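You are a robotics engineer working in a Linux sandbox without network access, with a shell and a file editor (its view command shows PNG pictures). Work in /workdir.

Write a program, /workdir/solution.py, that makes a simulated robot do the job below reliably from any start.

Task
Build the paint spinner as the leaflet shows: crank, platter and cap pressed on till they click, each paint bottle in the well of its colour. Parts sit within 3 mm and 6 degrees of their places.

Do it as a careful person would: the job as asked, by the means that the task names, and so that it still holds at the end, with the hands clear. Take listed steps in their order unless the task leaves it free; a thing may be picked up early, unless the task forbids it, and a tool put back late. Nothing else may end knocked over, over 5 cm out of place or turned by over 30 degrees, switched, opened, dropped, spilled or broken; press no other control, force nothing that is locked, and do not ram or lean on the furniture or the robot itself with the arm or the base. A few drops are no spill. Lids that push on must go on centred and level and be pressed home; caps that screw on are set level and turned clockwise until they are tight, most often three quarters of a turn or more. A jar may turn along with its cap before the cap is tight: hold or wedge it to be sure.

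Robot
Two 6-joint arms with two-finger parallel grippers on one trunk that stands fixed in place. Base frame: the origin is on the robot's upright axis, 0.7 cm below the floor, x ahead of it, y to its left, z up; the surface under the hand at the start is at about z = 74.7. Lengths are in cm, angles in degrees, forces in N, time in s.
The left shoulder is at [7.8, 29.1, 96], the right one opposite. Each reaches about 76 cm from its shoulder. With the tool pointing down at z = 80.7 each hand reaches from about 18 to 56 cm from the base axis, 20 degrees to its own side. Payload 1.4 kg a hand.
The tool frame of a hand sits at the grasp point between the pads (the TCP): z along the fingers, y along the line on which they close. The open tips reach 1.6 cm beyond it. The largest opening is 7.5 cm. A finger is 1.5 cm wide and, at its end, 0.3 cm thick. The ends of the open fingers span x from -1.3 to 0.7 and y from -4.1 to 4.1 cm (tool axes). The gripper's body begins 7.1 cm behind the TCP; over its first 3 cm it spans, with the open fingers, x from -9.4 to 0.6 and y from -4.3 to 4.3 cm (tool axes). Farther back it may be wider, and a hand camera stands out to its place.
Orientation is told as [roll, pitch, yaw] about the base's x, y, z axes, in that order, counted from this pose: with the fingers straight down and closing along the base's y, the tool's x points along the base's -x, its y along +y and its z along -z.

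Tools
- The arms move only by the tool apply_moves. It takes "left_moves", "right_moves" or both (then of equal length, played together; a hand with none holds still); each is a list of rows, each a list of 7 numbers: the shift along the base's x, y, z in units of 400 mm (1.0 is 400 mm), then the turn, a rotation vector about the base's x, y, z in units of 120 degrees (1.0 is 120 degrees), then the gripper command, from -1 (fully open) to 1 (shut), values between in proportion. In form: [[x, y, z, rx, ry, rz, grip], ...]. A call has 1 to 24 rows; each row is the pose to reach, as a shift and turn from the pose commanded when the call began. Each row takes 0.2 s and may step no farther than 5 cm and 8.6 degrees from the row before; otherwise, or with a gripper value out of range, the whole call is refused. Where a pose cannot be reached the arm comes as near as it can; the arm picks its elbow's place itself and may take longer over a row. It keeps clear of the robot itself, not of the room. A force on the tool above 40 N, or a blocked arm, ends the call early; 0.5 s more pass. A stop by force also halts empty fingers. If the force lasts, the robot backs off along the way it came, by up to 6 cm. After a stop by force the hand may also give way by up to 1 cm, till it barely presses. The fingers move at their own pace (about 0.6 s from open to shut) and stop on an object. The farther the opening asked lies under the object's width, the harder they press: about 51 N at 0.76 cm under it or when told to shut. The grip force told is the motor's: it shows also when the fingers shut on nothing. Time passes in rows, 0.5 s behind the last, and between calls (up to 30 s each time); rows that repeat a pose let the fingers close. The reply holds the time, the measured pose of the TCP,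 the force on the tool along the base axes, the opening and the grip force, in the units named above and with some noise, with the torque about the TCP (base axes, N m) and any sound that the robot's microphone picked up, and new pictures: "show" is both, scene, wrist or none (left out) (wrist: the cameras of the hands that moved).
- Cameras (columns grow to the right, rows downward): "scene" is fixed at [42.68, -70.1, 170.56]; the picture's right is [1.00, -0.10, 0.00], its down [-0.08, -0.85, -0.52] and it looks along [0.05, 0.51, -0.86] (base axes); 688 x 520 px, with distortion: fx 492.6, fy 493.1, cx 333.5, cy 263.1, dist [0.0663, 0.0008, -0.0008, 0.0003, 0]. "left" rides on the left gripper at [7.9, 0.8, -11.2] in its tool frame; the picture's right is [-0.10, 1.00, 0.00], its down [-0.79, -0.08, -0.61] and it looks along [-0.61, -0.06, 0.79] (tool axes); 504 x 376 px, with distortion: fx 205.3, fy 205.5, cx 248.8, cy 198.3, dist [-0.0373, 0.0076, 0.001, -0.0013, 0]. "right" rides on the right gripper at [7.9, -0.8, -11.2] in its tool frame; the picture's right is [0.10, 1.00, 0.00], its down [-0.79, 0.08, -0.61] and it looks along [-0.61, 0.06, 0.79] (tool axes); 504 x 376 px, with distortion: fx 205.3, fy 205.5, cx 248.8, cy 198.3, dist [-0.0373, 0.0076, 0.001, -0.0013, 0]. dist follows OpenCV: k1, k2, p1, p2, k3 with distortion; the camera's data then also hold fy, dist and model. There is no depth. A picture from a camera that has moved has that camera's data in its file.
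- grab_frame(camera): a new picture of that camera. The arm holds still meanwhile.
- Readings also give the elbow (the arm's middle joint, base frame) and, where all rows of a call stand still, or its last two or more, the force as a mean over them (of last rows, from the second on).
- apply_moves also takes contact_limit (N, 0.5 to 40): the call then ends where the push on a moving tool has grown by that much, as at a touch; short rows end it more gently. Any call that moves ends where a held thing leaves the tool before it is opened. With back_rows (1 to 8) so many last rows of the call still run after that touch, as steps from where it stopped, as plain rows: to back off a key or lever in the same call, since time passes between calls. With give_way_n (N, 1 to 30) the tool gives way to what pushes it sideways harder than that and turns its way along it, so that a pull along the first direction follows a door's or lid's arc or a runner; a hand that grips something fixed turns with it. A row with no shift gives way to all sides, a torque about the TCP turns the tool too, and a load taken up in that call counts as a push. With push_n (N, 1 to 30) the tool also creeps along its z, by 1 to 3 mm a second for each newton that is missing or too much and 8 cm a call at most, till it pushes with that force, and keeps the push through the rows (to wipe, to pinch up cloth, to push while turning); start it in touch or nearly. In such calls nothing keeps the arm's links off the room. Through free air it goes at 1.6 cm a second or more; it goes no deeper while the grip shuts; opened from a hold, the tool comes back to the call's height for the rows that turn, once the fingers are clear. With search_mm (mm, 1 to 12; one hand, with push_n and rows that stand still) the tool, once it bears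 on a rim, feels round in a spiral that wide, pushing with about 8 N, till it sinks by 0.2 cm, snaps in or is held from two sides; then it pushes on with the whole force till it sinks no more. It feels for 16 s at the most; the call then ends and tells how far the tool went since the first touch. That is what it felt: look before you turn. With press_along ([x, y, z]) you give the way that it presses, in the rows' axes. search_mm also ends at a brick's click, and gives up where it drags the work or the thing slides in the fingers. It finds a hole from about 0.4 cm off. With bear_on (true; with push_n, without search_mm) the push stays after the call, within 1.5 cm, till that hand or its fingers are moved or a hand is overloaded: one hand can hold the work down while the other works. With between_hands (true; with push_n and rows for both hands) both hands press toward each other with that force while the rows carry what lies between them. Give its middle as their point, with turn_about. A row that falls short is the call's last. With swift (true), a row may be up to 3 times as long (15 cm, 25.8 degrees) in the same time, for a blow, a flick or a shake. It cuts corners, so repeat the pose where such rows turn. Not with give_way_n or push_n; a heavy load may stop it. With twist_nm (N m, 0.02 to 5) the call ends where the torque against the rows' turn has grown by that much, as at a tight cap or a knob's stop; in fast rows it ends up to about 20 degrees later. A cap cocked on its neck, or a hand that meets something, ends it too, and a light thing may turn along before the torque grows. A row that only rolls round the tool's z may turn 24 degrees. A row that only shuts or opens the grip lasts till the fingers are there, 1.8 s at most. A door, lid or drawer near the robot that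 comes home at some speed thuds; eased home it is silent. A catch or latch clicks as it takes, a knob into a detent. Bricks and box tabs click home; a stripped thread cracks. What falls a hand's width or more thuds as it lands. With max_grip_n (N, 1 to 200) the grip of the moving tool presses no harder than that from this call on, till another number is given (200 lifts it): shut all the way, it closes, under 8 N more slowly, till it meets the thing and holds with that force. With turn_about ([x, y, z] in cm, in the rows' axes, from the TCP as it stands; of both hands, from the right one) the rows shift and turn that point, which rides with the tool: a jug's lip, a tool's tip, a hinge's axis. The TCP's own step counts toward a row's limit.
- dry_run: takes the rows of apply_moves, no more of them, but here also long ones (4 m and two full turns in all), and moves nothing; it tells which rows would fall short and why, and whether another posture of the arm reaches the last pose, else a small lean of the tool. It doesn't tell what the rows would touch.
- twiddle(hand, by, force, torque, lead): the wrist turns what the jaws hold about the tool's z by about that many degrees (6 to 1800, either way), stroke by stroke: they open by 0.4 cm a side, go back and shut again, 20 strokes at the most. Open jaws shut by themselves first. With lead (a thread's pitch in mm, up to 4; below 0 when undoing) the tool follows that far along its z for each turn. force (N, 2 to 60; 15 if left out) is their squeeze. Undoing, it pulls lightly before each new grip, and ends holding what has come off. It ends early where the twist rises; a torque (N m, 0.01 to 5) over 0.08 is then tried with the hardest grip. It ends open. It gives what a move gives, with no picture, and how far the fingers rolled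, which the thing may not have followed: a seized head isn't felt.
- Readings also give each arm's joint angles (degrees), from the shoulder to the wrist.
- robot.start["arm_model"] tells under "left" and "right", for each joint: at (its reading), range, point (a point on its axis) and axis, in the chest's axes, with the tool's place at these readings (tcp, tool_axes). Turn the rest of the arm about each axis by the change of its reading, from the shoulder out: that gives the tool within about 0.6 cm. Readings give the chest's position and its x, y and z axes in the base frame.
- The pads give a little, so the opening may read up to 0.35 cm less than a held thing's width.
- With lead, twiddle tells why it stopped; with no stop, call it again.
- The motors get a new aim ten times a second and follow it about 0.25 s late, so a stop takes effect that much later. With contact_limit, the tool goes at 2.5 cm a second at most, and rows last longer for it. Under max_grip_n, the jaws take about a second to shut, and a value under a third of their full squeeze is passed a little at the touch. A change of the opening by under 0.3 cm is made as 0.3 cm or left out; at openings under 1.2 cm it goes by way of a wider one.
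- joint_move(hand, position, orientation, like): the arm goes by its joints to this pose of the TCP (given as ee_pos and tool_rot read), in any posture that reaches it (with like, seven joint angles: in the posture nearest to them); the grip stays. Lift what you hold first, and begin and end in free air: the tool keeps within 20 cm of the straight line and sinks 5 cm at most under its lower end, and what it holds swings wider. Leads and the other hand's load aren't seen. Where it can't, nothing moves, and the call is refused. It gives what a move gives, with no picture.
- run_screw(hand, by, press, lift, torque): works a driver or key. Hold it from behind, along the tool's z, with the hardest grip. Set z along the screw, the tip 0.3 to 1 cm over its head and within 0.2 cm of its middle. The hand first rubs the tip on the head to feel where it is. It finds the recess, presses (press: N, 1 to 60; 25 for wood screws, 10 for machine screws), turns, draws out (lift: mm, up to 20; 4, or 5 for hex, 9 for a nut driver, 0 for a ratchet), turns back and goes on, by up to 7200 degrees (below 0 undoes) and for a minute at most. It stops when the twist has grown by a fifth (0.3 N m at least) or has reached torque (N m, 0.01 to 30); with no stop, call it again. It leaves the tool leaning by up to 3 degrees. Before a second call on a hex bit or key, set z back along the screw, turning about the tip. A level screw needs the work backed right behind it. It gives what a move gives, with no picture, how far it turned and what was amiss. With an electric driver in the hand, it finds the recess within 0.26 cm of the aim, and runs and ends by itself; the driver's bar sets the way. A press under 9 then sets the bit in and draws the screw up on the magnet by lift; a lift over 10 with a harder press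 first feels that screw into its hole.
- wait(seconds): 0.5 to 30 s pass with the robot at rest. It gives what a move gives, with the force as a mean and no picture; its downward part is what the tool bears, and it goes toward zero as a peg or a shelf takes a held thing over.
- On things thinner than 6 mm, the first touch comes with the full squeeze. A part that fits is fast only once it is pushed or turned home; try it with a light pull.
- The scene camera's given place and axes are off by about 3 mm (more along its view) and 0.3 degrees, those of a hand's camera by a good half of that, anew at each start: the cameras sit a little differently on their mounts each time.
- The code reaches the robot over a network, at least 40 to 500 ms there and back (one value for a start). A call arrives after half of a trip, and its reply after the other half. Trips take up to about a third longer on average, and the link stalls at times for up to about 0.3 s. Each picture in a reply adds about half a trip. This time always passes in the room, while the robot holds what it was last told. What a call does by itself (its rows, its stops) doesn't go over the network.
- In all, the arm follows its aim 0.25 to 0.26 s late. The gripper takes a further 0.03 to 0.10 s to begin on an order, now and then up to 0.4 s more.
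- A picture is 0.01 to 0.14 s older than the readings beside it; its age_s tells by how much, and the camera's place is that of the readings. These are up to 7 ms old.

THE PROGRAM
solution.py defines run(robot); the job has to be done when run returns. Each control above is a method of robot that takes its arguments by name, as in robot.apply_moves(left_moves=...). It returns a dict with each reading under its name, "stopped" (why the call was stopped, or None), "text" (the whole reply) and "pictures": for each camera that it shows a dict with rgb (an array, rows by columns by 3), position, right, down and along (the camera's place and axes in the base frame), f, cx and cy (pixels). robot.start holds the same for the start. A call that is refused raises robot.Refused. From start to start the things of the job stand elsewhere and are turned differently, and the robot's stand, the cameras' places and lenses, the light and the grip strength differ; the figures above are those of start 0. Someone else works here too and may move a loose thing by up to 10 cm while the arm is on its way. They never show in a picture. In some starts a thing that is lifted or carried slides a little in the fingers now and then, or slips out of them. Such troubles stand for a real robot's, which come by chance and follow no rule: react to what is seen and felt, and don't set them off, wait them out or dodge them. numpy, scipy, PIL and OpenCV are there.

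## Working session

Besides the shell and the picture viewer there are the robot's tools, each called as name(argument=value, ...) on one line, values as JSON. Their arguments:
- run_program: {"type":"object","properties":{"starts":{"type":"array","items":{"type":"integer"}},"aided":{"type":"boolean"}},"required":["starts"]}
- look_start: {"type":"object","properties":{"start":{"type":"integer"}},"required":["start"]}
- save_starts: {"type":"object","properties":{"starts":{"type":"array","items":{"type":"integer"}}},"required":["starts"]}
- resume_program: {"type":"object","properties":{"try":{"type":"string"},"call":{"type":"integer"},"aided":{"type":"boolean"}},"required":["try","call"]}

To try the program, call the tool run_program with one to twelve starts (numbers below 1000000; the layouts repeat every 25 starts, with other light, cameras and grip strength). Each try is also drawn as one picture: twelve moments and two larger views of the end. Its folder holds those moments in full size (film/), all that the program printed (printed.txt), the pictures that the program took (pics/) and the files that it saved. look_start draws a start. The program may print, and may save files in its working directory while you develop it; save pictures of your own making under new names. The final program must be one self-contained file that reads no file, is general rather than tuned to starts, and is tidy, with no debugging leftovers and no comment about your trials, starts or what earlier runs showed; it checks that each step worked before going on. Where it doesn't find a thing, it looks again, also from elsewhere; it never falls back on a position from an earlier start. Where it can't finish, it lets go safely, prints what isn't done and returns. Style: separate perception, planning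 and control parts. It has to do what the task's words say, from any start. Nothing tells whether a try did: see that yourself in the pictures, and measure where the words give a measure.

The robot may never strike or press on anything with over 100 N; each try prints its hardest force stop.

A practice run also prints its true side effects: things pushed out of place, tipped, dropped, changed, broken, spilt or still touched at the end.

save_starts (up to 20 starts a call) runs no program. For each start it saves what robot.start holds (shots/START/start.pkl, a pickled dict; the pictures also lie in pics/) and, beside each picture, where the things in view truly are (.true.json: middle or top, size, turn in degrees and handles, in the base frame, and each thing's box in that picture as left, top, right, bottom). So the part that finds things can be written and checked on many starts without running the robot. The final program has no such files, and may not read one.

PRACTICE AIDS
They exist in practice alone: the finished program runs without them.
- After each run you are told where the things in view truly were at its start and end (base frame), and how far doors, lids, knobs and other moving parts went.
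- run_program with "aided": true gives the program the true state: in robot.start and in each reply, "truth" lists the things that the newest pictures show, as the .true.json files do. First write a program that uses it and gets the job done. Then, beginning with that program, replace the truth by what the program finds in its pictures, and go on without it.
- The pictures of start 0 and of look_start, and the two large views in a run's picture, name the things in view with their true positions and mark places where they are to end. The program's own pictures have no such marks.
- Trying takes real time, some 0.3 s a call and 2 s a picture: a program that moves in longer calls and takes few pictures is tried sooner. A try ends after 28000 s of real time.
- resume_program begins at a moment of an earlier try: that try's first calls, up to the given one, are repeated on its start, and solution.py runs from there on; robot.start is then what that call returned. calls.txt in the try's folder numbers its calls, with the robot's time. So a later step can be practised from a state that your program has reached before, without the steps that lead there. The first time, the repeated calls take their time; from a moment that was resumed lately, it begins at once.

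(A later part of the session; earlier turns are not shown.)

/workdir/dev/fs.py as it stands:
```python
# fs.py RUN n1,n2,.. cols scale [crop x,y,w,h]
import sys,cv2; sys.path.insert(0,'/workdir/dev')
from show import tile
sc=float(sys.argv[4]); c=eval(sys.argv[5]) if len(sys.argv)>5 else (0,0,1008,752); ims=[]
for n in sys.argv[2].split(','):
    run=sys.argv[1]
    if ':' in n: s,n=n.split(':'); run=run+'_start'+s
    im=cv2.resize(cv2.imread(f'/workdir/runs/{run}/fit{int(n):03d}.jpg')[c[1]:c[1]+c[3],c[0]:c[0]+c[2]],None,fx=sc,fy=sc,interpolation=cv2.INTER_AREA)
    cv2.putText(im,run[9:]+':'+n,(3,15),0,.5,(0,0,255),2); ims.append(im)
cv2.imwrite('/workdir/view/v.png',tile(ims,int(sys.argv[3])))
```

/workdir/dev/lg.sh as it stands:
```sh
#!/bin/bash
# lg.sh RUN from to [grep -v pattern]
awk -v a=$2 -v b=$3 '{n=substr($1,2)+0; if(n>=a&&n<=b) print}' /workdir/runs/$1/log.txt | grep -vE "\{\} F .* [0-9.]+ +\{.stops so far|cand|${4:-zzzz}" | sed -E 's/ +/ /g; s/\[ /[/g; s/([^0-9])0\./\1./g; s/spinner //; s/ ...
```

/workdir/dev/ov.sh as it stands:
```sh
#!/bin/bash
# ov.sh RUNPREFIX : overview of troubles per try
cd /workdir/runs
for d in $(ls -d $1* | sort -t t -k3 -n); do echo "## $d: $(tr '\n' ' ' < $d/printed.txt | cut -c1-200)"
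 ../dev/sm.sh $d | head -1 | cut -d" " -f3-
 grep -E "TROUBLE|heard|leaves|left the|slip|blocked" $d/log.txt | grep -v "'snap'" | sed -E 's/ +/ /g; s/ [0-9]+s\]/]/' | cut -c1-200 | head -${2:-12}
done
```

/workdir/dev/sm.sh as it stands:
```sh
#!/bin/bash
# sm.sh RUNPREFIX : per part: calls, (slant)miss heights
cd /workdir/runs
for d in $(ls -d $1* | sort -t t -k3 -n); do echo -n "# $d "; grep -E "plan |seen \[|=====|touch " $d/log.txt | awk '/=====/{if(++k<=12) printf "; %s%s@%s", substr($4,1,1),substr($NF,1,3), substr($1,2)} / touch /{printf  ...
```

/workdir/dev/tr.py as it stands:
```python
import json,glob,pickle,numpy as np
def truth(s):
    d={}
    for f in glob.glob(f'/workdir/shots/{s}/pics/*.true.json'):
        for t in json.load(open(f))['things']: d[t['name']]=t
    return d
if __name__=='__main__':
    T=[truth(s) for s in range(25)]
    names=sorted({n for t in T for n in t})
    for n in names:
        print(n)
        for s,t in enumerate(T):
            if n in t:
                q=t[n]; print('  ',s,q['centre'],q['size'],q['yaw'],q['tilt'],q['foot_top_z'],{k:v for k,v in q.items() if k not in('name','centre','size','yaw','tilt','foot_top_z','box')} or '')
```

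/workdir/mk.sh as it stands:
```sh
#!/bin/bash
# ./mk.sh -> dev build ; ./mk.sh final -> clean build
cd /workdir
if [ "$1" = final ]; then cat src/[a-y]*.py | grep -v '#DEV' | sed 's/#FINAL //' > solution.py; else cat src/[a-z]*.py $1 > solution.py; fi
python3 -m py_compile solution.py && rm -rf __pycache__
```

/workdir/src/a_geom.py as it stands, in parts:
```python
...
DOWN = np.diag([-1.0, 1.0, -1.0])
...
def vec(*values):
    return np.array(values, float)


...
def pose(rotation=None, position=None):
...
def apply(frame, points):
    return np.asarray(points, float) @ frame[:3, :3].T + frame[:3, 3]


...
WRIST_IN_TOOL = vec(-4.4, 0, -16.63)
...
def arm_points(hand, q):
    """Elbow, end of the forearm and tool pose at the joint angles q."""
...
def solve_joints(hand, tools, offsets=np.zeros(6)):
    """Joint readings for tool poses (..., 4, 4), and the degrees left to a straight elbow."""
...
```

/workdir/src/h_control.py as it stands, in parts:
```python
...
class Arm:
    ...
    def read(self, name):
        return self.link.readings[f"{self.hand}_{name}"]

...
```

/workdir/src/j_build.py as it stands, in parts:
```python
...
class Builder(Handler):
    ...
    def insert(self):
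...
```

```bash
cd /workdir; s=64; a=$(grep "===== round card" runs/041_start$s/log.txt | head -1 | sed -E 's/\[([0-9]+).*/\1/'); dev/lg.sh 041_start$s $a $((a+45)) "base spinner" 170 | head -30; dev/ov.sh 041 4 | cut -c1-190; dev/ov.sh 035 3 | cut -c1-190
```

```text
[340] platter fill .99 1.00
[340] ===== round card
[340] plan round card right 10.72 slant 73.56 [62. 65. 101. -60. 10. 88.] [4.2 . .07] 5.45 None
[344] fit#155 lost round card .00 133 at [38.43 27.86 76.18] tilt 1.1
[348] fit#156 track round card 1.00 150 at [38.55 27.89 76.45] tilt 1.0
[348] plan round card right 10.51 slant 73.00 [62. 65. 101. -58. 8. 88.] [4.2 . .07] 5.45 None
[352] fit#157 lost round card .00 134 at [38.55 27.89 76.45] tilt 1.0
[356] fit#158 track round card 1.00 150 at [38.55 27.94 76.4 ] tilt 1.0
[356] plan round card right 10.93 slant 73.00 [63. 65. 100. -58. 6. 87.] [4.2 . .07] 5.45 None
[360] fit#159 lost round card .00 133 at [38.55 27.94 76.4 ] tilt 1.0
[364] fit#160 track round card 1.00 150 at [38.58 27.93 76.42] tilt 1.0
[364] plan round card right 10.80 slant 73.18 [61. 65. 100. -58. 13. 89.] [4.2 . .07] 5.45 None
[368] fit#161 lost round card .00 134 at [38.58 27.93 76.42] tilt 1.0
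[372] fit#162 track round card 1.00 150 at [38.56 27.92 76.44] tilt 1.2
[372] plan round card right 10.97 slant 73.49 [61. 64. 101. -58. 14. 86.] [4.2 . .07] 5.45 None
[376] fit#163 lost round card .00 138 at [38.56 27.92 76.44] tilt 1.2
[380] fit#164 track round card 1.00 150 at [38.61 27.89 76.41] tilt .8
[380] plan round card right 11.87 slant 73.00 [64. 65. 100. -58. 3. 87.] [4.2 . .07] 5.45 None
[384] fit#165 lost round card .00 132 at [38.61 27.89 76.41] tilt .8
## 041_start60: The paint spinner is built. 
; rgea@60 2.2; ygea@85; bgea@112; gbri@140; ocra@169 v t; sgua@252; bpla@284; rcar@310 t; pcap@360 t t t t t; bbot@476; ybot@501; rbot@526 v
[386] . l 3 [0. 0. 0.] {} F [-3.7, 2.3, -0.2] gap 3.59 0.20 {'heard': 'pop'}
[423] TROUBLE the purple cap does not click
[458] TROUBLE the purple cap does not click
## 041_start61: The paint spinner is built. 
; rgea@46 2.2 2.3; ygea@79; bgea@107; gbri@135 v 2.5; ocra@185 v t; sgua@271; bpla@301; rcar@330 t; pcap@384; bbot@408; ybot@432; rbot@456
## 041_start62: The paint spinner is built. 
; rgea@60; ygea@85; bgea@114; gbri@140; ocra@166 t; sgua@234; bpla@264; rcar@290 t; pcap@343; bbot@368; ybot@393; rbot@421
## 041_start63: The paint spinner is built. 
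; rgea@46 v; ygea@95; bgea@126; gbri@154; ocra@181 v t; sgua@229; bpla@259; rcar@286 t; pcap@345; bbot@369; ybot@397 v; rbot@444
## 041_start64: Stopped: no steady grip on the round card is to be had. Not done: round card, purple cap, blue paint bottle, yellow paint bottle, red paint bottle. 
; rgea@63 2.9 2.9 2.9 2.7; ygea@121; bgea@144; gbri@172; ocra@205 v t; sgua@287; bpla@313; rcar@340
[412] TROUBLE no steady grip on the round card is to be had
[486] TROUBLE no steady grip on the round card is to be had
[560] TROUBLE no steady grip on the round card is to be had
[634] TROUBLE no steady grip on the round card is to be had
## 041_start65: The paint spinner is built. 
; rgea@46 v 1.6 1.7; ygea@140 0.9; bgea@169; gbri@194; ocra@217 v t; sgua@308; bpla@338; rcar@366 t; pcap@414 v v v v v v v v; bbot@535; ybot@563; rbot@587
[457] TROUBLE no steady grip on the purple cap is to be had
[501] . l 1 [-0.31 -0.16 -0.78] {} F [-1.9, 2.6, 6.9] gap 2.40 51.00 row 1 (left hand): the arm was blocked (forearm on something outside); the commanded pose {'the left forearm leant on som
## 041_start66: The paint spinner is built. 
; rgea@46 1.6; ygea@80; bgea@108 v 4.0 1.3; gbri@168 v; ocra@217 v v v t; sgua@400; bpla@427; rcar@456 t; pcap@512 t t t; bbot@592; ybot@622; rbot@647
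[257] . l 24 [17.43 11.36 16.79] {} F [-0.2, 0.2, -1.5] gap 0.00 36.30 row 4 (left hand): the held thing left the tool; the commanded pose is now the measured on 
[257] TROUBLE a part slipped out of the left hand
[298] . r 24 [18.55 4.61 10.86] {} F [-1.0, -0.4, -1.2] gap 0.00 39.00 row 6 (right hand): the held thing left the tool; the commanded pose is now the measured o 
[298] TROUBLE a part slipped out of the right hand
## 041_start75: The paint spinner is built. 
; rgea@46 v; ygea@95; bgea@119 v 3.9; gbri@154 2.2; ocra@195 v t; sgua@288; bpla@317; rcar@347 t; pcap@401; bbot@428; ybot@455; rbot@483
## 041_start78: The paint spinner is built. 
; rgea@46; ygea@70; bgea@94; gbri@124 v; ocra@170 t; sgua@251; bpla@274; rcar@299 t; pcap@357; bbot@386; ybot@411; rbot@435
## 041_start82: The paint spinner is built. 
; rgea@46 0.8 1.0 1.0; ygea@116; bgea@145; gbri@174 v; ocra@231 v t; sgua@318; bpla@343; rcar@369 t; pcap@426; bbot@459 v; ybot@514; rbot@542
## 035_start50: Stopped: no grip on the round card is in reach. Not done: round card, purple cap, blue paint bottle, yellow paint bottle, red paint bottle. 
; rgea@46 v 1.8; ygea@97; bgea@121 3.8; gbri@163; ocra@186 v t; sgua@271; bpla@297; rcar@322 1.1 1.1
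[380] TROUBLE the round card is not on its seat
[386] TROUBLE no grip on the round card is in reach
[390] TROUBLE no grip on the round card is in reach
## 035_start51: The paint spinner is built. 
; rgea@46; ygea@68; bgea@96; gbri@124; ocra@150 v t; sgua@230; bpla@260 t; rcar@302 t t t; pcap@381; bbot@406; ybot@430; rbot@456
## 035_start52: The paint spinner is built. 
; rgea@46; ygea@73; bgea@101; gbri@124; ocra@152 v t; sgua@264; bpla@293; rcar@320 0.8 t t t; pcap@406; bbot@436; ybot@463; rbot@489
## 035_start53: Stopped: no steady grip on the round card is to be had. Not done: round card, purple cap, blue paint bottle, yellow paint bottle, red paint bottle. 
; rgea@46; ygea@71; bgea@99; gbri@124 2.4; ocra@160 t; sgua@233; bpla@260 1.4 1.4; rcar@297 1.1 1.1 1.1 1.1 1.1 1.1 1.1 1.1 1.2 1.1 t t t t t t t t t t t t t t t t t t t t t t t t t t t t t 
[308] TROUBLE the round card is not seen in the hand
[418] TROUBLE the round card does not go onto its seat
[565] TROUBLE no steady grip on the round card is to be had
## 035_start54: The paint spinner is built. 
; rgea@46; ygea@69; bgea@102 4.0 4.1 1.0; gbri@148 2.4; ocra@186 v t; sgua@264; bpla@295; rcar@321 t; pcap@365; bbot@391; ybot@421; rbot@449
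## 035_start55: The paint spinner is built. 
; rgea@46; ygea@72; bgea@96; gbri@130; ocra@160 v v t; sgua@263; bpla@287; rcar@315 t t; pcap@378; bbot@406; ybot@432 v t; rbot@531
[473] . r 24 [ 7.08 15.55 3.85] {} F [-0.3, -0.3, -0.5] gap 0.00 27.30 row 8 (right hand): the held thing left the tool; the commanded pose is now the measured o {'heard': 'thud'}
[473] TROUBLE a part slipped out of the right hand
## 035_start56: The paint spinner is built. 
; rgea@46 1.6; ygea@75 t; bgea@118 4.0; gbri@144; ocra@173 v t; sgua@261; bpla@290; rcar@320 t t; pcap@392; bbot@421; ybot@449; rbot@475
## 035_start57: Stopped: no grip on the round card is in reach. Not done: round card, purple cap, blue paint bottle, yellow paint bottle, red paint bottle. 
; rgea@60; ygea@86; bgea@113 1.9; gbri@144 v; ocra@178 v t; sgua@279; bpla@304; rcar@329
[367] TROUBLE the round card is not on its seat
[372] TROUBLE no grip on the round card is in reach
[376] TROUBLE no grip on the round card is in reach
## 035_start58: The paint spinner is built. 
; rgea@46; ygea@75; bgea@102; gbri@126 v; ocra@173 t; sgua@250; bpla@277; rcar@303 t t t; pcap@376; bbot@407; ybot@434; rbot@458
## 035_start59: The paint spinner is built. 
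; rgea@46 v 3.9; ygea@93 v; bgea@154 v 3.8; gbri@211 v; ocra@258 v t; sgua@352; bpla@378; rcar@403 t; pcap@450; bbot@474; ybot@500; rbot@527
[125] . l 17 [24.27 7.72 3.6 ] {} F [2.1, -0.6, -0.4] gap 0.00 42.70 row 9 (left hand): the held thing left the tool; the commanded pose is now the measured on {'heard': 'thud'}
[125] TROUBLE a part slipped out of the left hand
```

```bash
cd /workdir && python3 dev/fs.py 041 64:155,64:156 2 0.6; dev/lg.sh 041_start65 414 535 "base base|track bowl|push_n|max_grip" 175 | head -60; grep -h "leant" runs/041_start65/log.txt | cut -c150-420
```

```text
[414] fit#167 base base .95 288 at [46.72 6.18 77.16] tilt .1
[414] fit#168 track round card 1.00 57 at [49.29 12.13 83.42] tilt 1.1
[414] ON BASE [-.02 -.12 .21] 1.05 -102.17 
[414] ===== purple cap
[414] plan purple cap left 13.29 slant 2.55 [41. 62. 59. 60. -2. 53.] [. . 1.4] 4.36 [34.67 20.17 75.33]
[416] fit#169 track purple cap .97 150 at [42.57 58.26 75.24] tilt 93.1
[416] attitude 3 at [42.55 58.25 75.26] tilt 93.8
[416] plan purple cap left 12.22 slant 3.75 [43. 68. 49. 68. -7. 51.] [. . 1.4] 4.36 [35.67 25.17 75.33]
[426] fit#170 held.8 purple cap .93 129 at [42.61 58.35 78.17] tilt 93.5
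[426] held change [-.09 -.1 -.08] [-.53 -.41 -1.6 ]
[437] plan purple cap left 9.69 slant 49.00 [-31. 31. 130. 22. 45. 89.] [. . 1.4] 4.36 None
[441] fit#171 track purple cap .91 150 at [35.07 23.78 75.05] tilt 101.1
[441] attitude 4 at [35.08 23.8 75.05] tilt 102.1
[441] plan purple cap left 12.40 slant 12.06 [-10. 27. 125. 26. 7. 66.] [. . 1.4] 4.36 [41.35 25. 75.33]
[443] fit#173 track purple cap .99 150 at [35.09 23.78 75.01] tilt 95.0
[443] attitude 4 at [35.09 23.77 75.01] tilt 94.0
[443] plan purple cap left 9.70 slant 49.03 [-31. 30. 131. 19. 45. 86.] [. . 1.4] 4.36 None
[445] fit#175 track purple cap .95 150 at [35.1 23.78 75.05] tilt 102.7
[445] attitude 4 at [35.12 23.8 75.04] tilt 102.4
[445] plan purple cap left 12.40 slant 12.39 [-10. 27. 125. 26. 7. 66.] [. . 1.4] 4.36 [41.35 25. 75.33]
[447] fit#177 track purple cap .99 150 at [35.08 23.84 74.98] tilt 95.0
[447] attitude 4 at [35.08 23.83 74.98] tilt 94.3
[447] plan purple cap left 9.92 slant 49.33 [-31. 31. 131. 19. 45. 85.] [. . 1.4] 4.36 None
[449] fit#179 track purple cap .97 150 at [35.13 23.81 75.02] tilt 101.5
[449] attitude 4 at [35.12 23.81 75.02] tilt 101.2
[449] plan purple cap left 12.39 slant 11.21 [-9. 27. 125. 27. 6. 65.] [. . 1.4] 4.36 [41.35 25. 75.33]
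[451] fit#181 track purple cap 1.00 150 at [35.06 23.81 74.96] tilt 94.7
[451] attitude 4 at [35.06 23.8 74.99] tilt 94.6
[451] plan purple cap left 10.07 slant 49.56 [-31. 31. 131. 19. 45. 86.] [. . 1.4] 4.36 None
[453] fit#183 track purple cap .95 150 at [35.11 23.79 75.04] tilt 101.5
[453] attitude 4 at [35.09 23.76 75.06] tilt 101.2
[453] plan purple cap left 12.39 slant 11.24 [-9. 27. 125. 27. 6. 65.] [. . 1.4] 4.36 [41.35 25. 75.33]
[455] fit#185 track purple cap .99 150 at [35.08 23.76 74.95] tilt 94.7
[455] attitude 4 at [35.08 23.74 74.98] tilt 94.3
[455] plan purple cap left 9.87 slant 49.31 [-31. 30. 132. 19. 45. 85.] [. . 1.4] 4.36 None
[457] fit#187 track purple cap .93 150 at [35.05 23.73 75.06] tilt 101.0
[457] attitude 4 at [35.09 23.79 75.03] tilt 101.7
[457] TROUBLE no steady grip on the purple cap is to be had
[459] fit#189 track purple cap 1.00 99 at [35.04 23.91 74.95] tilt 101.3
[459] attitude 4 at [34.91 23.96 75.22] tilt 100.5
[459] plan purple cap left 10.59 slant 10.46 [-9. 27. 125. 27. 6. 66.] [. . 1.4] 4.36 [39.03 53.87 76.13]
[461] fit#190 track purple cap 1.00 150 at [35.04 23.77 74.93] tilt 93.9
[461] attitude 4 at [35.04 23.76 74.95] tilt 93.7
[461] plan purple cap left 9.49 slant 48.65 [-31. 30. 132. 19. 45. 85.] [. . 1.4] 4.36 None
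[463] fit#192 track purple cap .98 150 at [35.11 23.83 75.05] tilt 99.8
[463] attitude 4 at [35.1 23.81 75.05] tilt 101.8
[463] plan purple cap left 10.60 slant 11.78 [-10. 27. 125. 26. 7. 66.] [. . 1.4] 4.36 [39.03 53.87 76.13]
[465] fit#194 track purple cap .99 150 at [35.02 23.78 74.97] tilt 94.2
[465] attitude 4 at [35.02 23.78 74.98] tilt 93.6
[465] plan purple cap left 9.48 slant 48.61 [-31. 30. 132. 19. 45. 85.] [. . 1.4] 4.36 None
[467] fit#196 track purple cap .96 150 at [35.04 23.71 75.08] tilt 101.0
[467] attitude 4 at [35.07 23.76 75.06] tilt 101.8
[467] plan purple cap left 10.59 slant 11.80 [-10. 27. 125. 26. 7. 66.] [. . 1.4] 4.36 [39.03 53.87 76.13]
[469] fit#198 track purple cap 1.00 150 at [35.05 23.83 74.97] tilt 94.6
[469] attitude 4 at [35.05 23.81 75. ] tilt 94.4
[469] plan purple cap left 9.59 slant 4.38 [-6. 29. 122. 30. -. 61.] [. . 1.4] 4.36 [39.03 53.87 76.13]
[478] fit#200 held.8 purple cap .96 124 at [34.76 23.57 77.92] tilt 89.9
[478] held change [.36 .08 -.09] [-1.28 4.51 -.12]
[487] plan purple cap left 6.44 slant 53.55 [33. 31. 145. -47. 2. 2.] [. . 1.4] 4.36 [35. 33. 74.76]
[490] fit#201 track purple cap 1.00 150 at [38.08 53.21 76.07] tilt 90.0

of base, trunk or arm so far': '44 N'}
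e commanded pose  {'the left forearm leant on something, up to 46 N': '', 'hardest press of base, trunk or arm so far': '44 N'}
of base, trunk or arm so far': '44 N'}
of base, trunk or arm so far': '44 N'}
nk or arm so far': '44 N'}
 base, trunk or arm so far': '44 N'}
```

View /workdir/view/v.png

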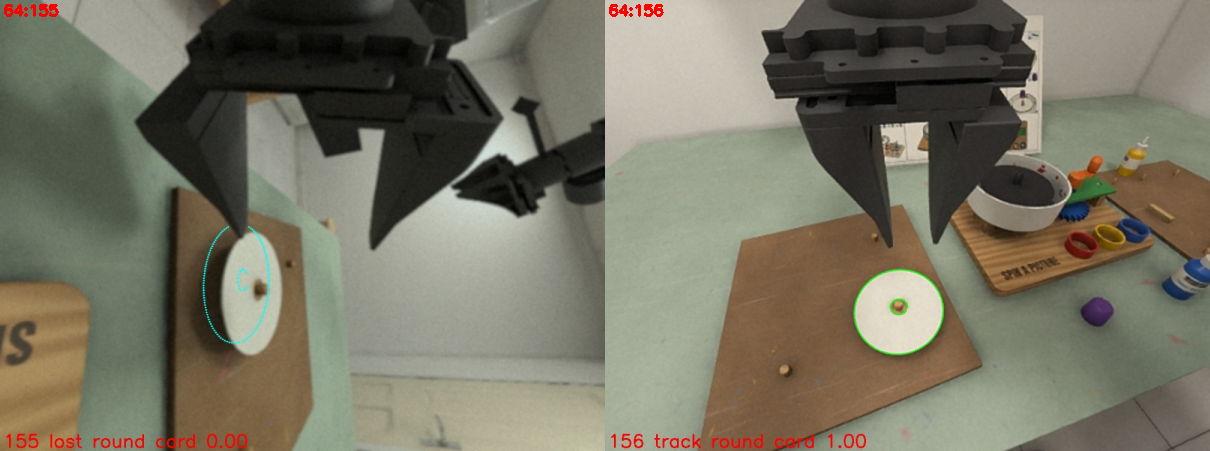

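```bash
cd /workdir && dev/lg.sh 041_start64 0 64 "cmp" 150 | head -30;  dev/lg.sh 041_start65 487 506 "base base|track bowl|attitude" 175 | head -60; sed -n '/^ARM_ROOT/,$p' src/a_geom.py; grep -l "leant" runs/0[234]*/log.txt
```

```text
[7] fit#1 calib base .86 387 at [50.39 2.65 76.83] tilt .8
[9] fit#2 calib base .86 459 at [50.08 2.8 77.82] tilt .7
[11] fit#3 calib base .85 415 at [50.11 2.86 77.83] tilt .1
[13] fit#4 calib base .86 434 at [50.43 2.97 77.87] tilt .2
[15] fit#5 calib base .77 343 at [50.31 3.09 77.73] tilt .2
[17] fit#6 calib base .86 355 at [50.28 2.72 77.86] tilt .3
[17] mount [.05 -.2 -.16] .41 [7.81 .89 -11.19]
[17] errors left [. -.18 .07 .6 -.11 2.79 .23 .15 .06 -.09 -.06 .17] at [50.41 2.95 76.64] tilt .0
[28] fit#7 calib base .74 406 at [50.69 2.89 76.42] tilt .1
[30] fit#8 calib base .69 360 at [50.1 3.05 76.58] tilt .9
[32] fit#9 calib base .71 379 at [50.47 2.76 76.59] tilt .8
[34] fit#10 calib base .79 434 at [50.28 3.14 76.69] tilt .2
[36] fit#11 calib base .79 480 at [50.41 3.11 77.06] tilt .1
[38] fit#12 calib base .83 477 at [50.18 2.57 76.66] tilt .5
[38] mount [-.07 -.17 .13] .44 [8. -.75 -11.24]
[38] errors right [-1.49 .07 .54 -.38 1.07 3.88 -.66 .75 .56 .01 -. .21] at [50.41 2.95 76.64] tilt .0
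[46] bridge way 1.00 1.00 at [50.73 -29.93 75.13] tilt 1.0
[46] attitude 2 at [35.08 4.11 74.8 ] tilt 1.4
[63] ===== red gear
[63] plan red gear right .95 slant 35.75 [-6. 14. 152. -13. -26. -43.] [. . 3.] 3.36 None
[487] plan purple cap left 6.44 slant 53.55 [33. 31. 145. -47. 2. 2.] [. . 1.4] 4.36 [35. 33. 74.76]
[490] fit#201 track purple cap 1.00 150 at [38.08 53.21 76.07] tilt 90.0
[490] plan purple cap left 4.19 slant 50.41 [34. 30. 142. -39. . 2.] [. . 1.4] 4.36 [35. 33. 74.76]
[495] . l 3 [. . .] {'max_grip_n': 200} F [.7, .3, -1.1] gap 2.40 50.50 
[497] fit#202 held.8 purple cap .98 127 at [37.92 53.3 78.98] tilt 91.3
[497] held change [.03 .12 -.09] [-.34 -.82 -.36]
[499] . l 6 [-.34 .1 -14.26] {} F [-4.3, 1.5, 8.3] gap 2.40 51.20 {'the left forearm leant on something, up to 25 N': ''}
[500] . l 5 [-.2 .04 -1.76] {} F [-6.2, 6.5, 17.3] gap 2.40 50.80 {'the left forearm leant on something, up to 47 N': '', 'hardest press of base, trunk or arm so far': '44 N'}
[501] . l 1 [-.31 -.16 -.78] {} F [-1.9, 2.6, 6.9] gap 2.40 51.00 row 1 (left hand): the arm was blocked (forearm on something outside); the commanded pose {'the left forearm 
[502] . l 1 [-.9 -.04 -1.14] {} F [-.7, 5.3, 13.7] gap 2.40 50.50 {'the left forearm leant on something, up to 40 N': '', 'hardest press of base, trunk or arm so far': '44 N'}
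[503] . l 4 [. . .] {'push_n': 2} F [1.5, 4.1, 6.9] gap 2.40 50.50 {'the left forearm leant on something, up to 40 N': '', 'hardest press of base, trunk or arm so far': '44 N'
[504] . l 3 [. . .] {} F [.3, 4.7, 8.0] gap 3.59 .10 {'the left forearm leant on something, up to 22 N': '', 'hardest press of base, trunk or arm so far': '44 N'}
[505] . l 7 [.1 -.05 4.93] {} F [.4, .5, -2.5] gap 3.59 .10 {'the left forearm leant on something, up to 22 N': '', 'hardest press of base, trunk or arm so far': '44 N'}
[506] . l 1 [1.07 -.11 .32] {} F [2.6, -1.0, -1.5] gap 3.59 .00 {'hardest press of base, trunk or arm so far': '44 N'}
[506] plan purple cap left .15 slant 12.78 [7. 21. 125. 25. -6. -6.] [. . 1.4] 4.36 None
ARM_ROOT = {"left": vec(6, 30, 96), "right": vec(6, -30, 96)}
SHOULDER_OFFSET, UPPER_ARM, WRIST_DROP = 2.0, 26.4, 7.4
FOREARM, FOREARM_BEND = math.hypot(24.5, 6.0), math.degrees(math.atan2(6.0, 24.5))
WRIST_IN_TOOL = vec(-4.4, 0, -16.63)
JOINT_LOW = vec(-140, -88, 2, -88, -88, -118)
JOINT_HIGH = vec(140, 118, 175, 88, 88, 118)
LEAST_BEND = 9.0
TRUNK_FRONT, TRUNK_TOP, WRIST_ROOM = 17.5, 86.0, 4.6


def arm_points(hand, q):
    """Elbow, end of the forearm and tool pose at the joint angles q."""
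    plane = rot(EZ * q[0])

    def link(length, lean):
        return plane @ vec(math.sin(math.radians(lean)), 0, math.cos(math.radians(lean))) * length

    elbow = ARM_ROOT[hand] + link(SHOULDER_OFFSET, 90) + link(UPPER_ARM, q[1])
    forearm = elbow + link(FOREARM, q[1] + q[2] - FOREARM_BEND)
    lean = q[1] + q[2] + q[3]
    r = plane @ rot(EY * (lean - 180)) @ rot(EX * q[4]) @ rot(EZ * q[5]) @ DOWN
    return elbow, forearm, pose(r, forearm + link(WRIST_DROP, lean) - r @ WRIST_IN_TOOL)


def solve_joints(hand, tools, offsets=np.zeros(6)):
    """Joint readings for tool poses (..., 4, 4), and the degrees left to a straight elbow."""
    r = tools[..., :3, :3]
    wrist = tools[..., :3, 3] + r @ WRIST_IN_TOOL - ARM_ROOT[hand]
    turn = np.arctan2(wrist[..., 1], wrist[..., 0])
    m = r @ DOWN
    c, s = np.cos(turn)[..., None], np.sin(turn)[..., None]
    ahead, aside = c * m[..., 0, :] + s * m[..., 1, :], c * m[..., 1, :] - s * m[..., 0, :]
    lean = np.arctan2(ahead[..., 2], m[..., 2, 2]) + np.pi
    side = -np.arcsin(np.clip(aside[..., 2], -1, 1))
    roll = np.arctan2(aside[..., 0], aside[..., 1])
    out = np.hypot(wrist[..., 0], wrist[..., 1]) - SHOULDER_OFFSET - WRIST_DROP * np.sin(lean)
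    up = wrist[..., 2] - WRIST_DROP * np.cos(lean)
    cosine = (out ** 2 + up ** 2 - UPPER_ARM ** 2 - FOREARM ** 2) / (2 * UPPER_ARM * FOREARM)
    least = math.radians(LEAST_BEND + max(offsets[2], 0))
    bend = np.arccos(np.clip(cosine, -1, math.cos(least)))
    shoulder = np.arctan2(out, up) - np.arctan2(FOREARM * np.sin(bend), UPPER_ARM + FOREARM * np.cos(bend))
    elbow = bend + math.radians(FOREARM_BEND)
    q = np.degrees(np.stack([turn, shoulder, elbow, lean - shoulder - elbow, side, roll], -1)) - offsets
    return q, np.degrees(bend - least)


def wrist_room(hand, q):
    """How much nearer to the trunk the robot lets the end of its forearm come, at joint angles (..., 6)."""
    turn, upper, lower = np.radians([q[..., 0], q[..., 1], q[..., 1] + q[..., 2] - FOREARM_BEND])
    ahead = ARM_ROOT[hand][0] + np.cos(turn) * (SHOULDER_OFFSET + UPPER_ARM * np.sin(upper) + FOREARM * np.sin(lower))
    height = ARM_ROOT[hand][2] + UPPER_ARM * np.cos(upper) + FOREARM * np.cos(lower)
    return np.hypot(np.maximum(ahead - TRUNK_FRONT, 0), np.maximum(height - TRUNK_TOP, 0)) - WRIST_ROOM


def tool_rotation(yaw, lean, roll=0.0):
    """Fingers down, leaning ahead by lean, that lean pointing along the heading yaw."""
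    return rot(EZ * yaw) @ rot(EX * roll) @ rot(-EY * lean) @ DOWN


class ArmModel:
    """Where a hand and its camera truly are at given readings.

    The errors are six joint offsets, a shift of the shoulder and a shift of the tool.
    """

    def __init__(self, hand, mount):
        self.hand, self.mount, self.errors = hand, mount, np.zeros(12)

    def tool_at(self, q, errors=None):
        errors = self.errors if errors is None else errors
        return shifted(arm_points(self.hand, q + errors[:6])[2] @ pose(None, errors[9:]), errors[6:9])

    def joints_for(self, tools):
        """Joint readings for true tool poses, and the degrees left to the nearest limit."""
        ideal = pose(None, -self.errors[6:9]) @ tools @ pose(None, -self.errors[9:])
        q, bend = solve_joints(self.hand, ideal, self.errors[:6])
        bend = np.minimum(bend, solve_joints(self.hand, tools)[1])
        return q, np.min([np.minimum(q - JOINT_LOW, JOINT_HIGH - q).min(-1), 0.7 * bend, 6 * wrist_room(self.hand, q)], axis=0)

    def outward(self, point):
        """The level vector from the shoulder to a point."""
        return (point - ARM_ROOT[self.hand]) * (1, 1, 0)
runs/028_start16/log.txt
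runs/041_start65/log.txt
```

```bash
cd /workdir && for d in runs/035* runs/041*; do echo -n "${d#runs/}: "; grep "cmp round card" $d/log.txt | sed -E 's/.*at //; s/ +/ /g' | tr '\n' ' '; grep -A4 "===== round card" $d/log.txt | grep -m1 -E "(track|lost) round" | sed -E 's/.*at //; s/ +/ /g'; done; sed -n '498,502p' runs/041_start65/calls.txt | cut -c1-300; ls runs/041_start65/pics | tail -42 | head -8; sed -n '/^def fit_outline/,$p' src/d_vision.py
```

```text
035_start50: [34.53 30.44 77.46] tilt 0.5 [35.33 30.86 78.01] tilt 0.3
035_start51: [40.29 25.85 77.23] tilt 0.5 [39.69 26.01 77.19] tilt 0.9
035_start52: [47.62 23.54 76.68] tilt 0.3 [47.77 23.6 77.54] tilt 0.7
035_start53: [29.02 32.98 77.95] tilt 1.2 [29.53 32.43 78.26] tilt 1.2
035_start54: [41.81 21.13 77.48] tilt 0.7 [41.6 21.17 77.72] tilt 1.7
035_start55: [44.22 24.68 76.54] tilt 0.5 [43.78 24.86 76.2 ] tilt 0.9
035_start56: [42.17 25.28 77.83] tilt 0.7 [42.48 25.6 78.99] tilt 0.9
035_start57: [38.12 40.22 77.9 ] tilt 1.0 [38.82 40.04 78.89] tilt 0.8
035_start58: [44.7 39.07 76.48] tilt 0.9 [44.99 39.02 76.36] tilt 1.7
035_start59: [42.12 42.71 77.07] tilt 0.7 [42.11 42.82 77.21] tilt 0.5
041_start60: [38.36 24.39 77.13] tilt 0.7 [38.1 24.16 77.8 ] tilt 0.9
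041_start61: [45.98 30.49 76.63] tilt 1.5 [46.49 30.31 76.69] tilt 1.5
041_start62: [41.29 24.74 76.82] tilt 0.3 [41.39 24.83 77.3 ] tilt 0.3
041_start63: [44.07 20.13 76.39] tilt 0.3 [44.49 20.13 77.12] tilt 0.2
041_start64: [38.43 27.86 76.18] tilt 1.1 [38.43 27.86 76.18] tilt 1.1
041_start65: [39.97 35.51 76.92] tilt 0.9 [40.45 35.46 77.52] tilt 0.6
041_start66: [39.16 37.91 78.8 ] tilt 0.8 [39.25 37.98 78.76] tilt 1.1
041_start75: [34.8 30.44 77.64] tilt 0.6 [35.02 30.72 78.2 ] tilt 0.2
041_start78: [29. 32.82 78.07] tilt 1.2 [29.55 32.48 78.45] tilt 1.3
041_start82: [42.27 34.5 76.89] tilt 0.9 [42.93 34.68 78.08] tilt 0.8
498 869.9 s apply_moves
499 871.6 s apply_moves
500 873.2 s apply_moves
501 874.1 s apply_moves
502 874.9 s apply_moves
612_right.json
612_right.png
615_right.json
615_right.png
618_right.json
618_right.png
625_right.json
625_right.png
def fit_outline(views, shape, expected, pivot, sigmas, reaches=(10, 5, 3, 2), start=None):
    """Moves a shape till its outline lies on the pictures' edges.

    It may stray from the expected pose by sigmas: three shifts and three turns in the pivot's frame.
    """
    stiffness = 1 / np.append(sigmas, EDGE_BIAS) ** 2
    local = inv(pivot) @ expected
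    begin = np.eye(4) if start is None else inv(pivot) @ start @ inv(local)
    state = np.concatenate([begin[:3, 3], rotvec_of(begin), [0]])
    normal, support, count = np.diag(stiffness), 0.0, 0
    for reach in reaches:
        place, matches = pivot @ nudge(state) @ local, []
        for view in views:
            points, normals, colours = view.outline(shape, place)
            if len(points):
                pixels = view.picture.project(apply(view.into @ place, points))
                offset, clarity = view.find_edges(pixels, normals, colours, reach)
                matches.append((view, apply(local, points), normals, pixels + offset[:, None] * normals, clarity))
        count = sum(len(match[1]) for match in matches)
        if count < 6:
            return Fit(place, np.linalg.inv(normal)[:6, :6], 0.0, count)
        noise = 0.3 ** 2 * max(1.0, count / 40)
        for scale in np.geomspace(reach * 0.6, max(reach * 0.15, 0.4), 4):
            normal, pull, confirmed = np.diag(stiffness), -stiffness * state, 0
            for view, points, normals, targets, clarity in matches:
                frame, arms = view.into @ pivot, points @ rot(state[3:6]).T
                seen = apply(frame, arms + state[:3])
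                miss = np.einsum("ij,ij->i", targets - view.picture.project(seen), normals) - state[6]
                slope = normals * view.picture.focal / seen[:, 2:]
                slope = np.column_stack([slope, -(slope * seen[:, :2]).sum(1) / seen[:, 2]]) @ frame[:3, :3]
                jacobian = np.column_stack([slope, np.radians(np.cross(arms, slope)), np.ones(len(miss))])
                weight = clarity / (1 + (miss / scale) ** 2 / 2) ** 2 / noise
                normal = normal + jacobian.T @ (jacobian * weight[:, None])
                pull = pull + jacobian.T @ (weight * miss)
                confirmed += np.sum((clarity > 0.3) & (abs(miss) < 1.0))
            state = state + np.linalg.solve(normal, pull)
            support = confirmed / count
    return Fit(pivot @ nudge(state) @ local, np.linalg.inv(normal)[:6, :6], float(support), count)
```

```bash
cd /workdir && cat > solution.py <<'EOF'
def run(robot):
    s=robot.start
    print({k:s[k] for k in ('left_ee_pos','left_tool_rot','left_joint angles','left_elbow')})
    robot.grab_frame(camera='scene')
EOF
```

```text
(no output)
```

resume_program(try="041_start65", call=500)

```text
start 65: the program ran to its end; ended at 873 s after 1 calls; force stops 0; side effects: spin button is still touched; spin bowl is still touched; spin card is still touched; spin button does not stay where it was left; picture: runs/042_start65/film.png
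truly, at the start (base frame, cm): spinner base middle [46.6, 5.6, 77.1], turned -93.0 degrees; red gear middle [30.8, -42.6, 75.3], turned -4.0 degrees; yellow gear middle [32.0, -25.9, 76.2], turned 45.0 degrees; blue gear middle [58.9, -15.7, 77.5], turned 86.0 degrees; gear bridge middle [41.7, -24.7, 77.0], turned -93.0 degrees; splash guard middle [58.7, 53.7, 77.1], turned 4.0 degrees; round card middle [40.8, 34.8, 77.1], turned -98.0 degrees; red paint bottle middle [71.4, -21.1, 78.3], turned 144.0 degrees; yellow paint bottle middle [49.3, -42.0, 78.3], turned 170.0 degrees; blue paint bottle middle [31.9, 2.4, 78.3], turned -102.0 degrees; orange crank middle [31.5, -12.6, 75.9], turned 40.0 degrees; black platter middle [53.7, 33.0, 76.7], turned -98.0 degrees; purple cap middle [43.5, 57.6, 75.3], turned -157.0 degrees; gear board middle [42.2, -24.7, 75.2], turned -93.0 degrees; bowl board middle [47.6, 40.7, 76.1], turned -98.0 degrees
truly, at the end (base frame, cm): spinner base middle [46.6, 5.6, 77.1], turned -93.0 degrees; blue gear middle [48.8, 0.0, 79.1], turned -99.0 degrees; gear bridge middle [49.0, 4.7, 80.0], turned -93.0 degrees; splash guard middle [49.3, 12.0, 82.7], turned -73.0 degrees; round card middle [49.4, 11.7, 83.3], turned -180.0 degrees; red paint bottle middle [71.4, -21.1, 78.3], turned 144.0 degrees; yellow paint bottle middle [49.3, -42.0, 78.3], turned 170.0 degrees; blue paint bottle middle [31.9, 2.4, 78.3], turned -102.0 degrees; orange crank middle [48.8, -1.3, 82.9], turned -93.0 degrees; black platter middle [49.3, 11.7, 83.4], turned -127.0 degrees; purple cap middle [36.5, 32.6, 78.6], turned 131.0 degrees; bowl board middle [47.6, 40.7, 76.1], turned -98.0 degrees; gear board middle [42.2, -24.7, 75.2], turned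 -93.0 degrees
{'left_ee_pos': [35.88, 32.29, 78.69], 'left_tool_rot': [-7.4, 39.1, -73.9], 'left_joint angles': [16.2, 51.4, 0.0, 95.9, 62.7, 117.4, -47.6], 'left_elbow': [27.7, 23.7, 112.49]}
```

```bash
cd /workdir && ./mk.sh; f=$(ls runs/042_start65/pics/*scene.png | tail -1); python3 -c "
import cv2; im=cv2.imread('$f'); cv2.imwrite('view/v.png',cv2.resize(im[20:300,150:470],None,fx=3,fy=3,interpolation=cv2.INTER_CUBIC))"
```

```text
(no output)
```

View /workdir/view/v.png

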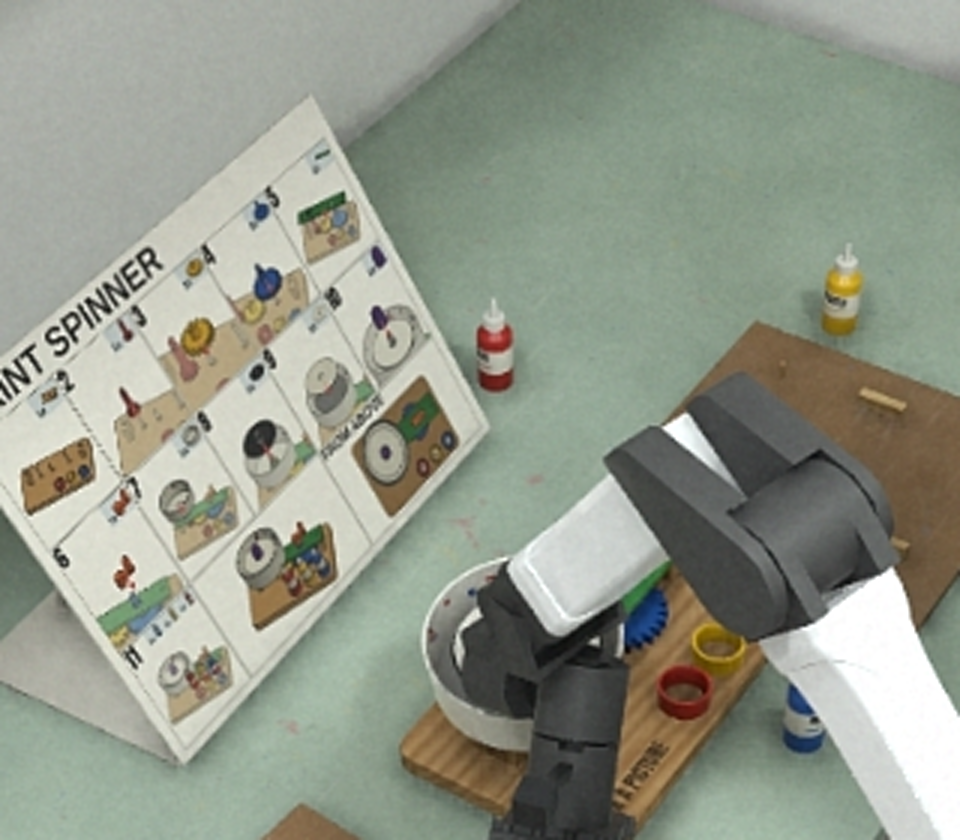

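```bash
cd /workdir && cat > /tmp/t.py <<'EOF'
exec(open('/workdir/solution.py').read())
R=Rotation.from_euler('xyz',[-7.4,39.1,-73.9],degrees=True).as_matrix()
T=pose(R@DOWN,[35.88,32.29,78.69]); q=solve_joints('left',T)[0]; print(q); e,f,t=arm_points('left',q); print(e,f,apply(T,WRIST_IN_TOOL))
print('guard rim z',82.0+2.3,'pin top',83.4+1.8,'centre 49.3 11.6')
e,f,t=arm_points('left',vec(52,54,112,71,-49,111)); print(e,f,t[:3,3],apply(t,WRIST_IN_TOOL))
EOF
python3 /tmp/t.py; grep -E "cmp" runs/028_start16/log.txt | head -0; python3 - <<'EOF'
import sys; sys.path.insert(0,'/workdir/dev')
from tr import truth
for n,t in truth(16).items(): print(n,t['centre'],t['foot_top_z'],end='; ')
EOF
grep -B3 "leant" runs/028_start16/log.txt | sed -E 's/ +/ /g' | cut -c1-170 | head; cat dev/cpl.py
```

```text
[-16.2   51.39  95.83  62.71  27.38 -47.62]
[ 27.73  23.69 112.47] [45.31 18.58 95.13] [41.77 19.61 88.71]
guard rim z 84.3 pin top 85.2 centre 49.3 11.6
[ 20.38  48.41 111.52] [27.61 57.66 89.2 ] [32.3  38.9  79.59] [23.79 52.77 85.17]
spinner base [43.8, 7.6, 78.0] [74.9, 81.0]; red gear [33.1, -40.9, 78.2] [74.9, 81.5]; yellow gear [58.1, -21.4, 77.0] [74.7, 79.3]; blue gear [70.1, -23.8, 77.8] [74.9, 80.7]; gear bridge [43.0, -23.1, 77.8] [76.9, 78.7]; splash guard [47.2, 54.6, 77.9] [74.7, 81.0]; round card [35.1, 33.3, 78.0] [77.9, 78.1]; red paint bottle [62.3, -35.5, 79.1] [74.9, 83.3]; yellow paint bottle [29.5, 5.5, 79.1] [74.9, 83.3]; blue paint bottle [50.5, -44.4, 79.1] [74.9, 83.3]; orange crank [29.9, 17.3, 75.9] [74.6, 77.3]; black platter [48.1, 32.5, 77.5] [75.7, 79.3]; purple cap [23.4, 27.7, 76.3] [74.9, 77.6]; gear board [43.5, -23.0, 76.1] [74.9, 77.2]; bowl board [41.5, 39.8, 76.9] [74.9, 78.9]; [340 576s] plan round card left 12.33 slant 72.12 [ 51. 56.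 108. 75. -47. 109.] [4.2 0. 0.07] 5.45 None
[344 586s] fit#156 track round card 1.00 135 err [-0.74 -1.46 0.97] tilt 0.9/0 yaw 0.0
[344 586s] plan round card left 10.38 slant 72.23 [ 52. 54. 112. 71. -49. 111.] [4.2 0. 0.07] 5.45 None
[353 597s] . l 1 [ 0.06 -0.06 -0.03] {} F [0.7, 1.9, -0.5] gap 5.50 0.20 {'the left forearm leant on something, up to 6 N': ''}
[354 598s] . l 3 [0. 0. 0.] {'max_grip_n': 200} F [-1.0, -0.2, 1.4] gap 0.07 51.00 {'the left forearm leant on something, up to 5 N': ''}
import os; os.environ['OPENBLAS_NUM_THREADS']='1'
import sys; sys.path.insert(0,'/workdir/dev')
exec(open('/workdir/solution.py').read())
DEV.quiet=True
def load_cp(run,call):
    table,loose,mounted,area,tints,A,_,_=pickle.load(open(f'/workdir/runs/{run}/cp{call}.pkl','rb'))
    sc=Scene(); sc.table,sc.loose,sc.mounted=table,loose,mounted
    M=[]
    for h,x in zip(HANDS,A):
        m=ArmModel(h,x[1]); m.errors=x[0]; M.append(m)
    return sc,M,area
```

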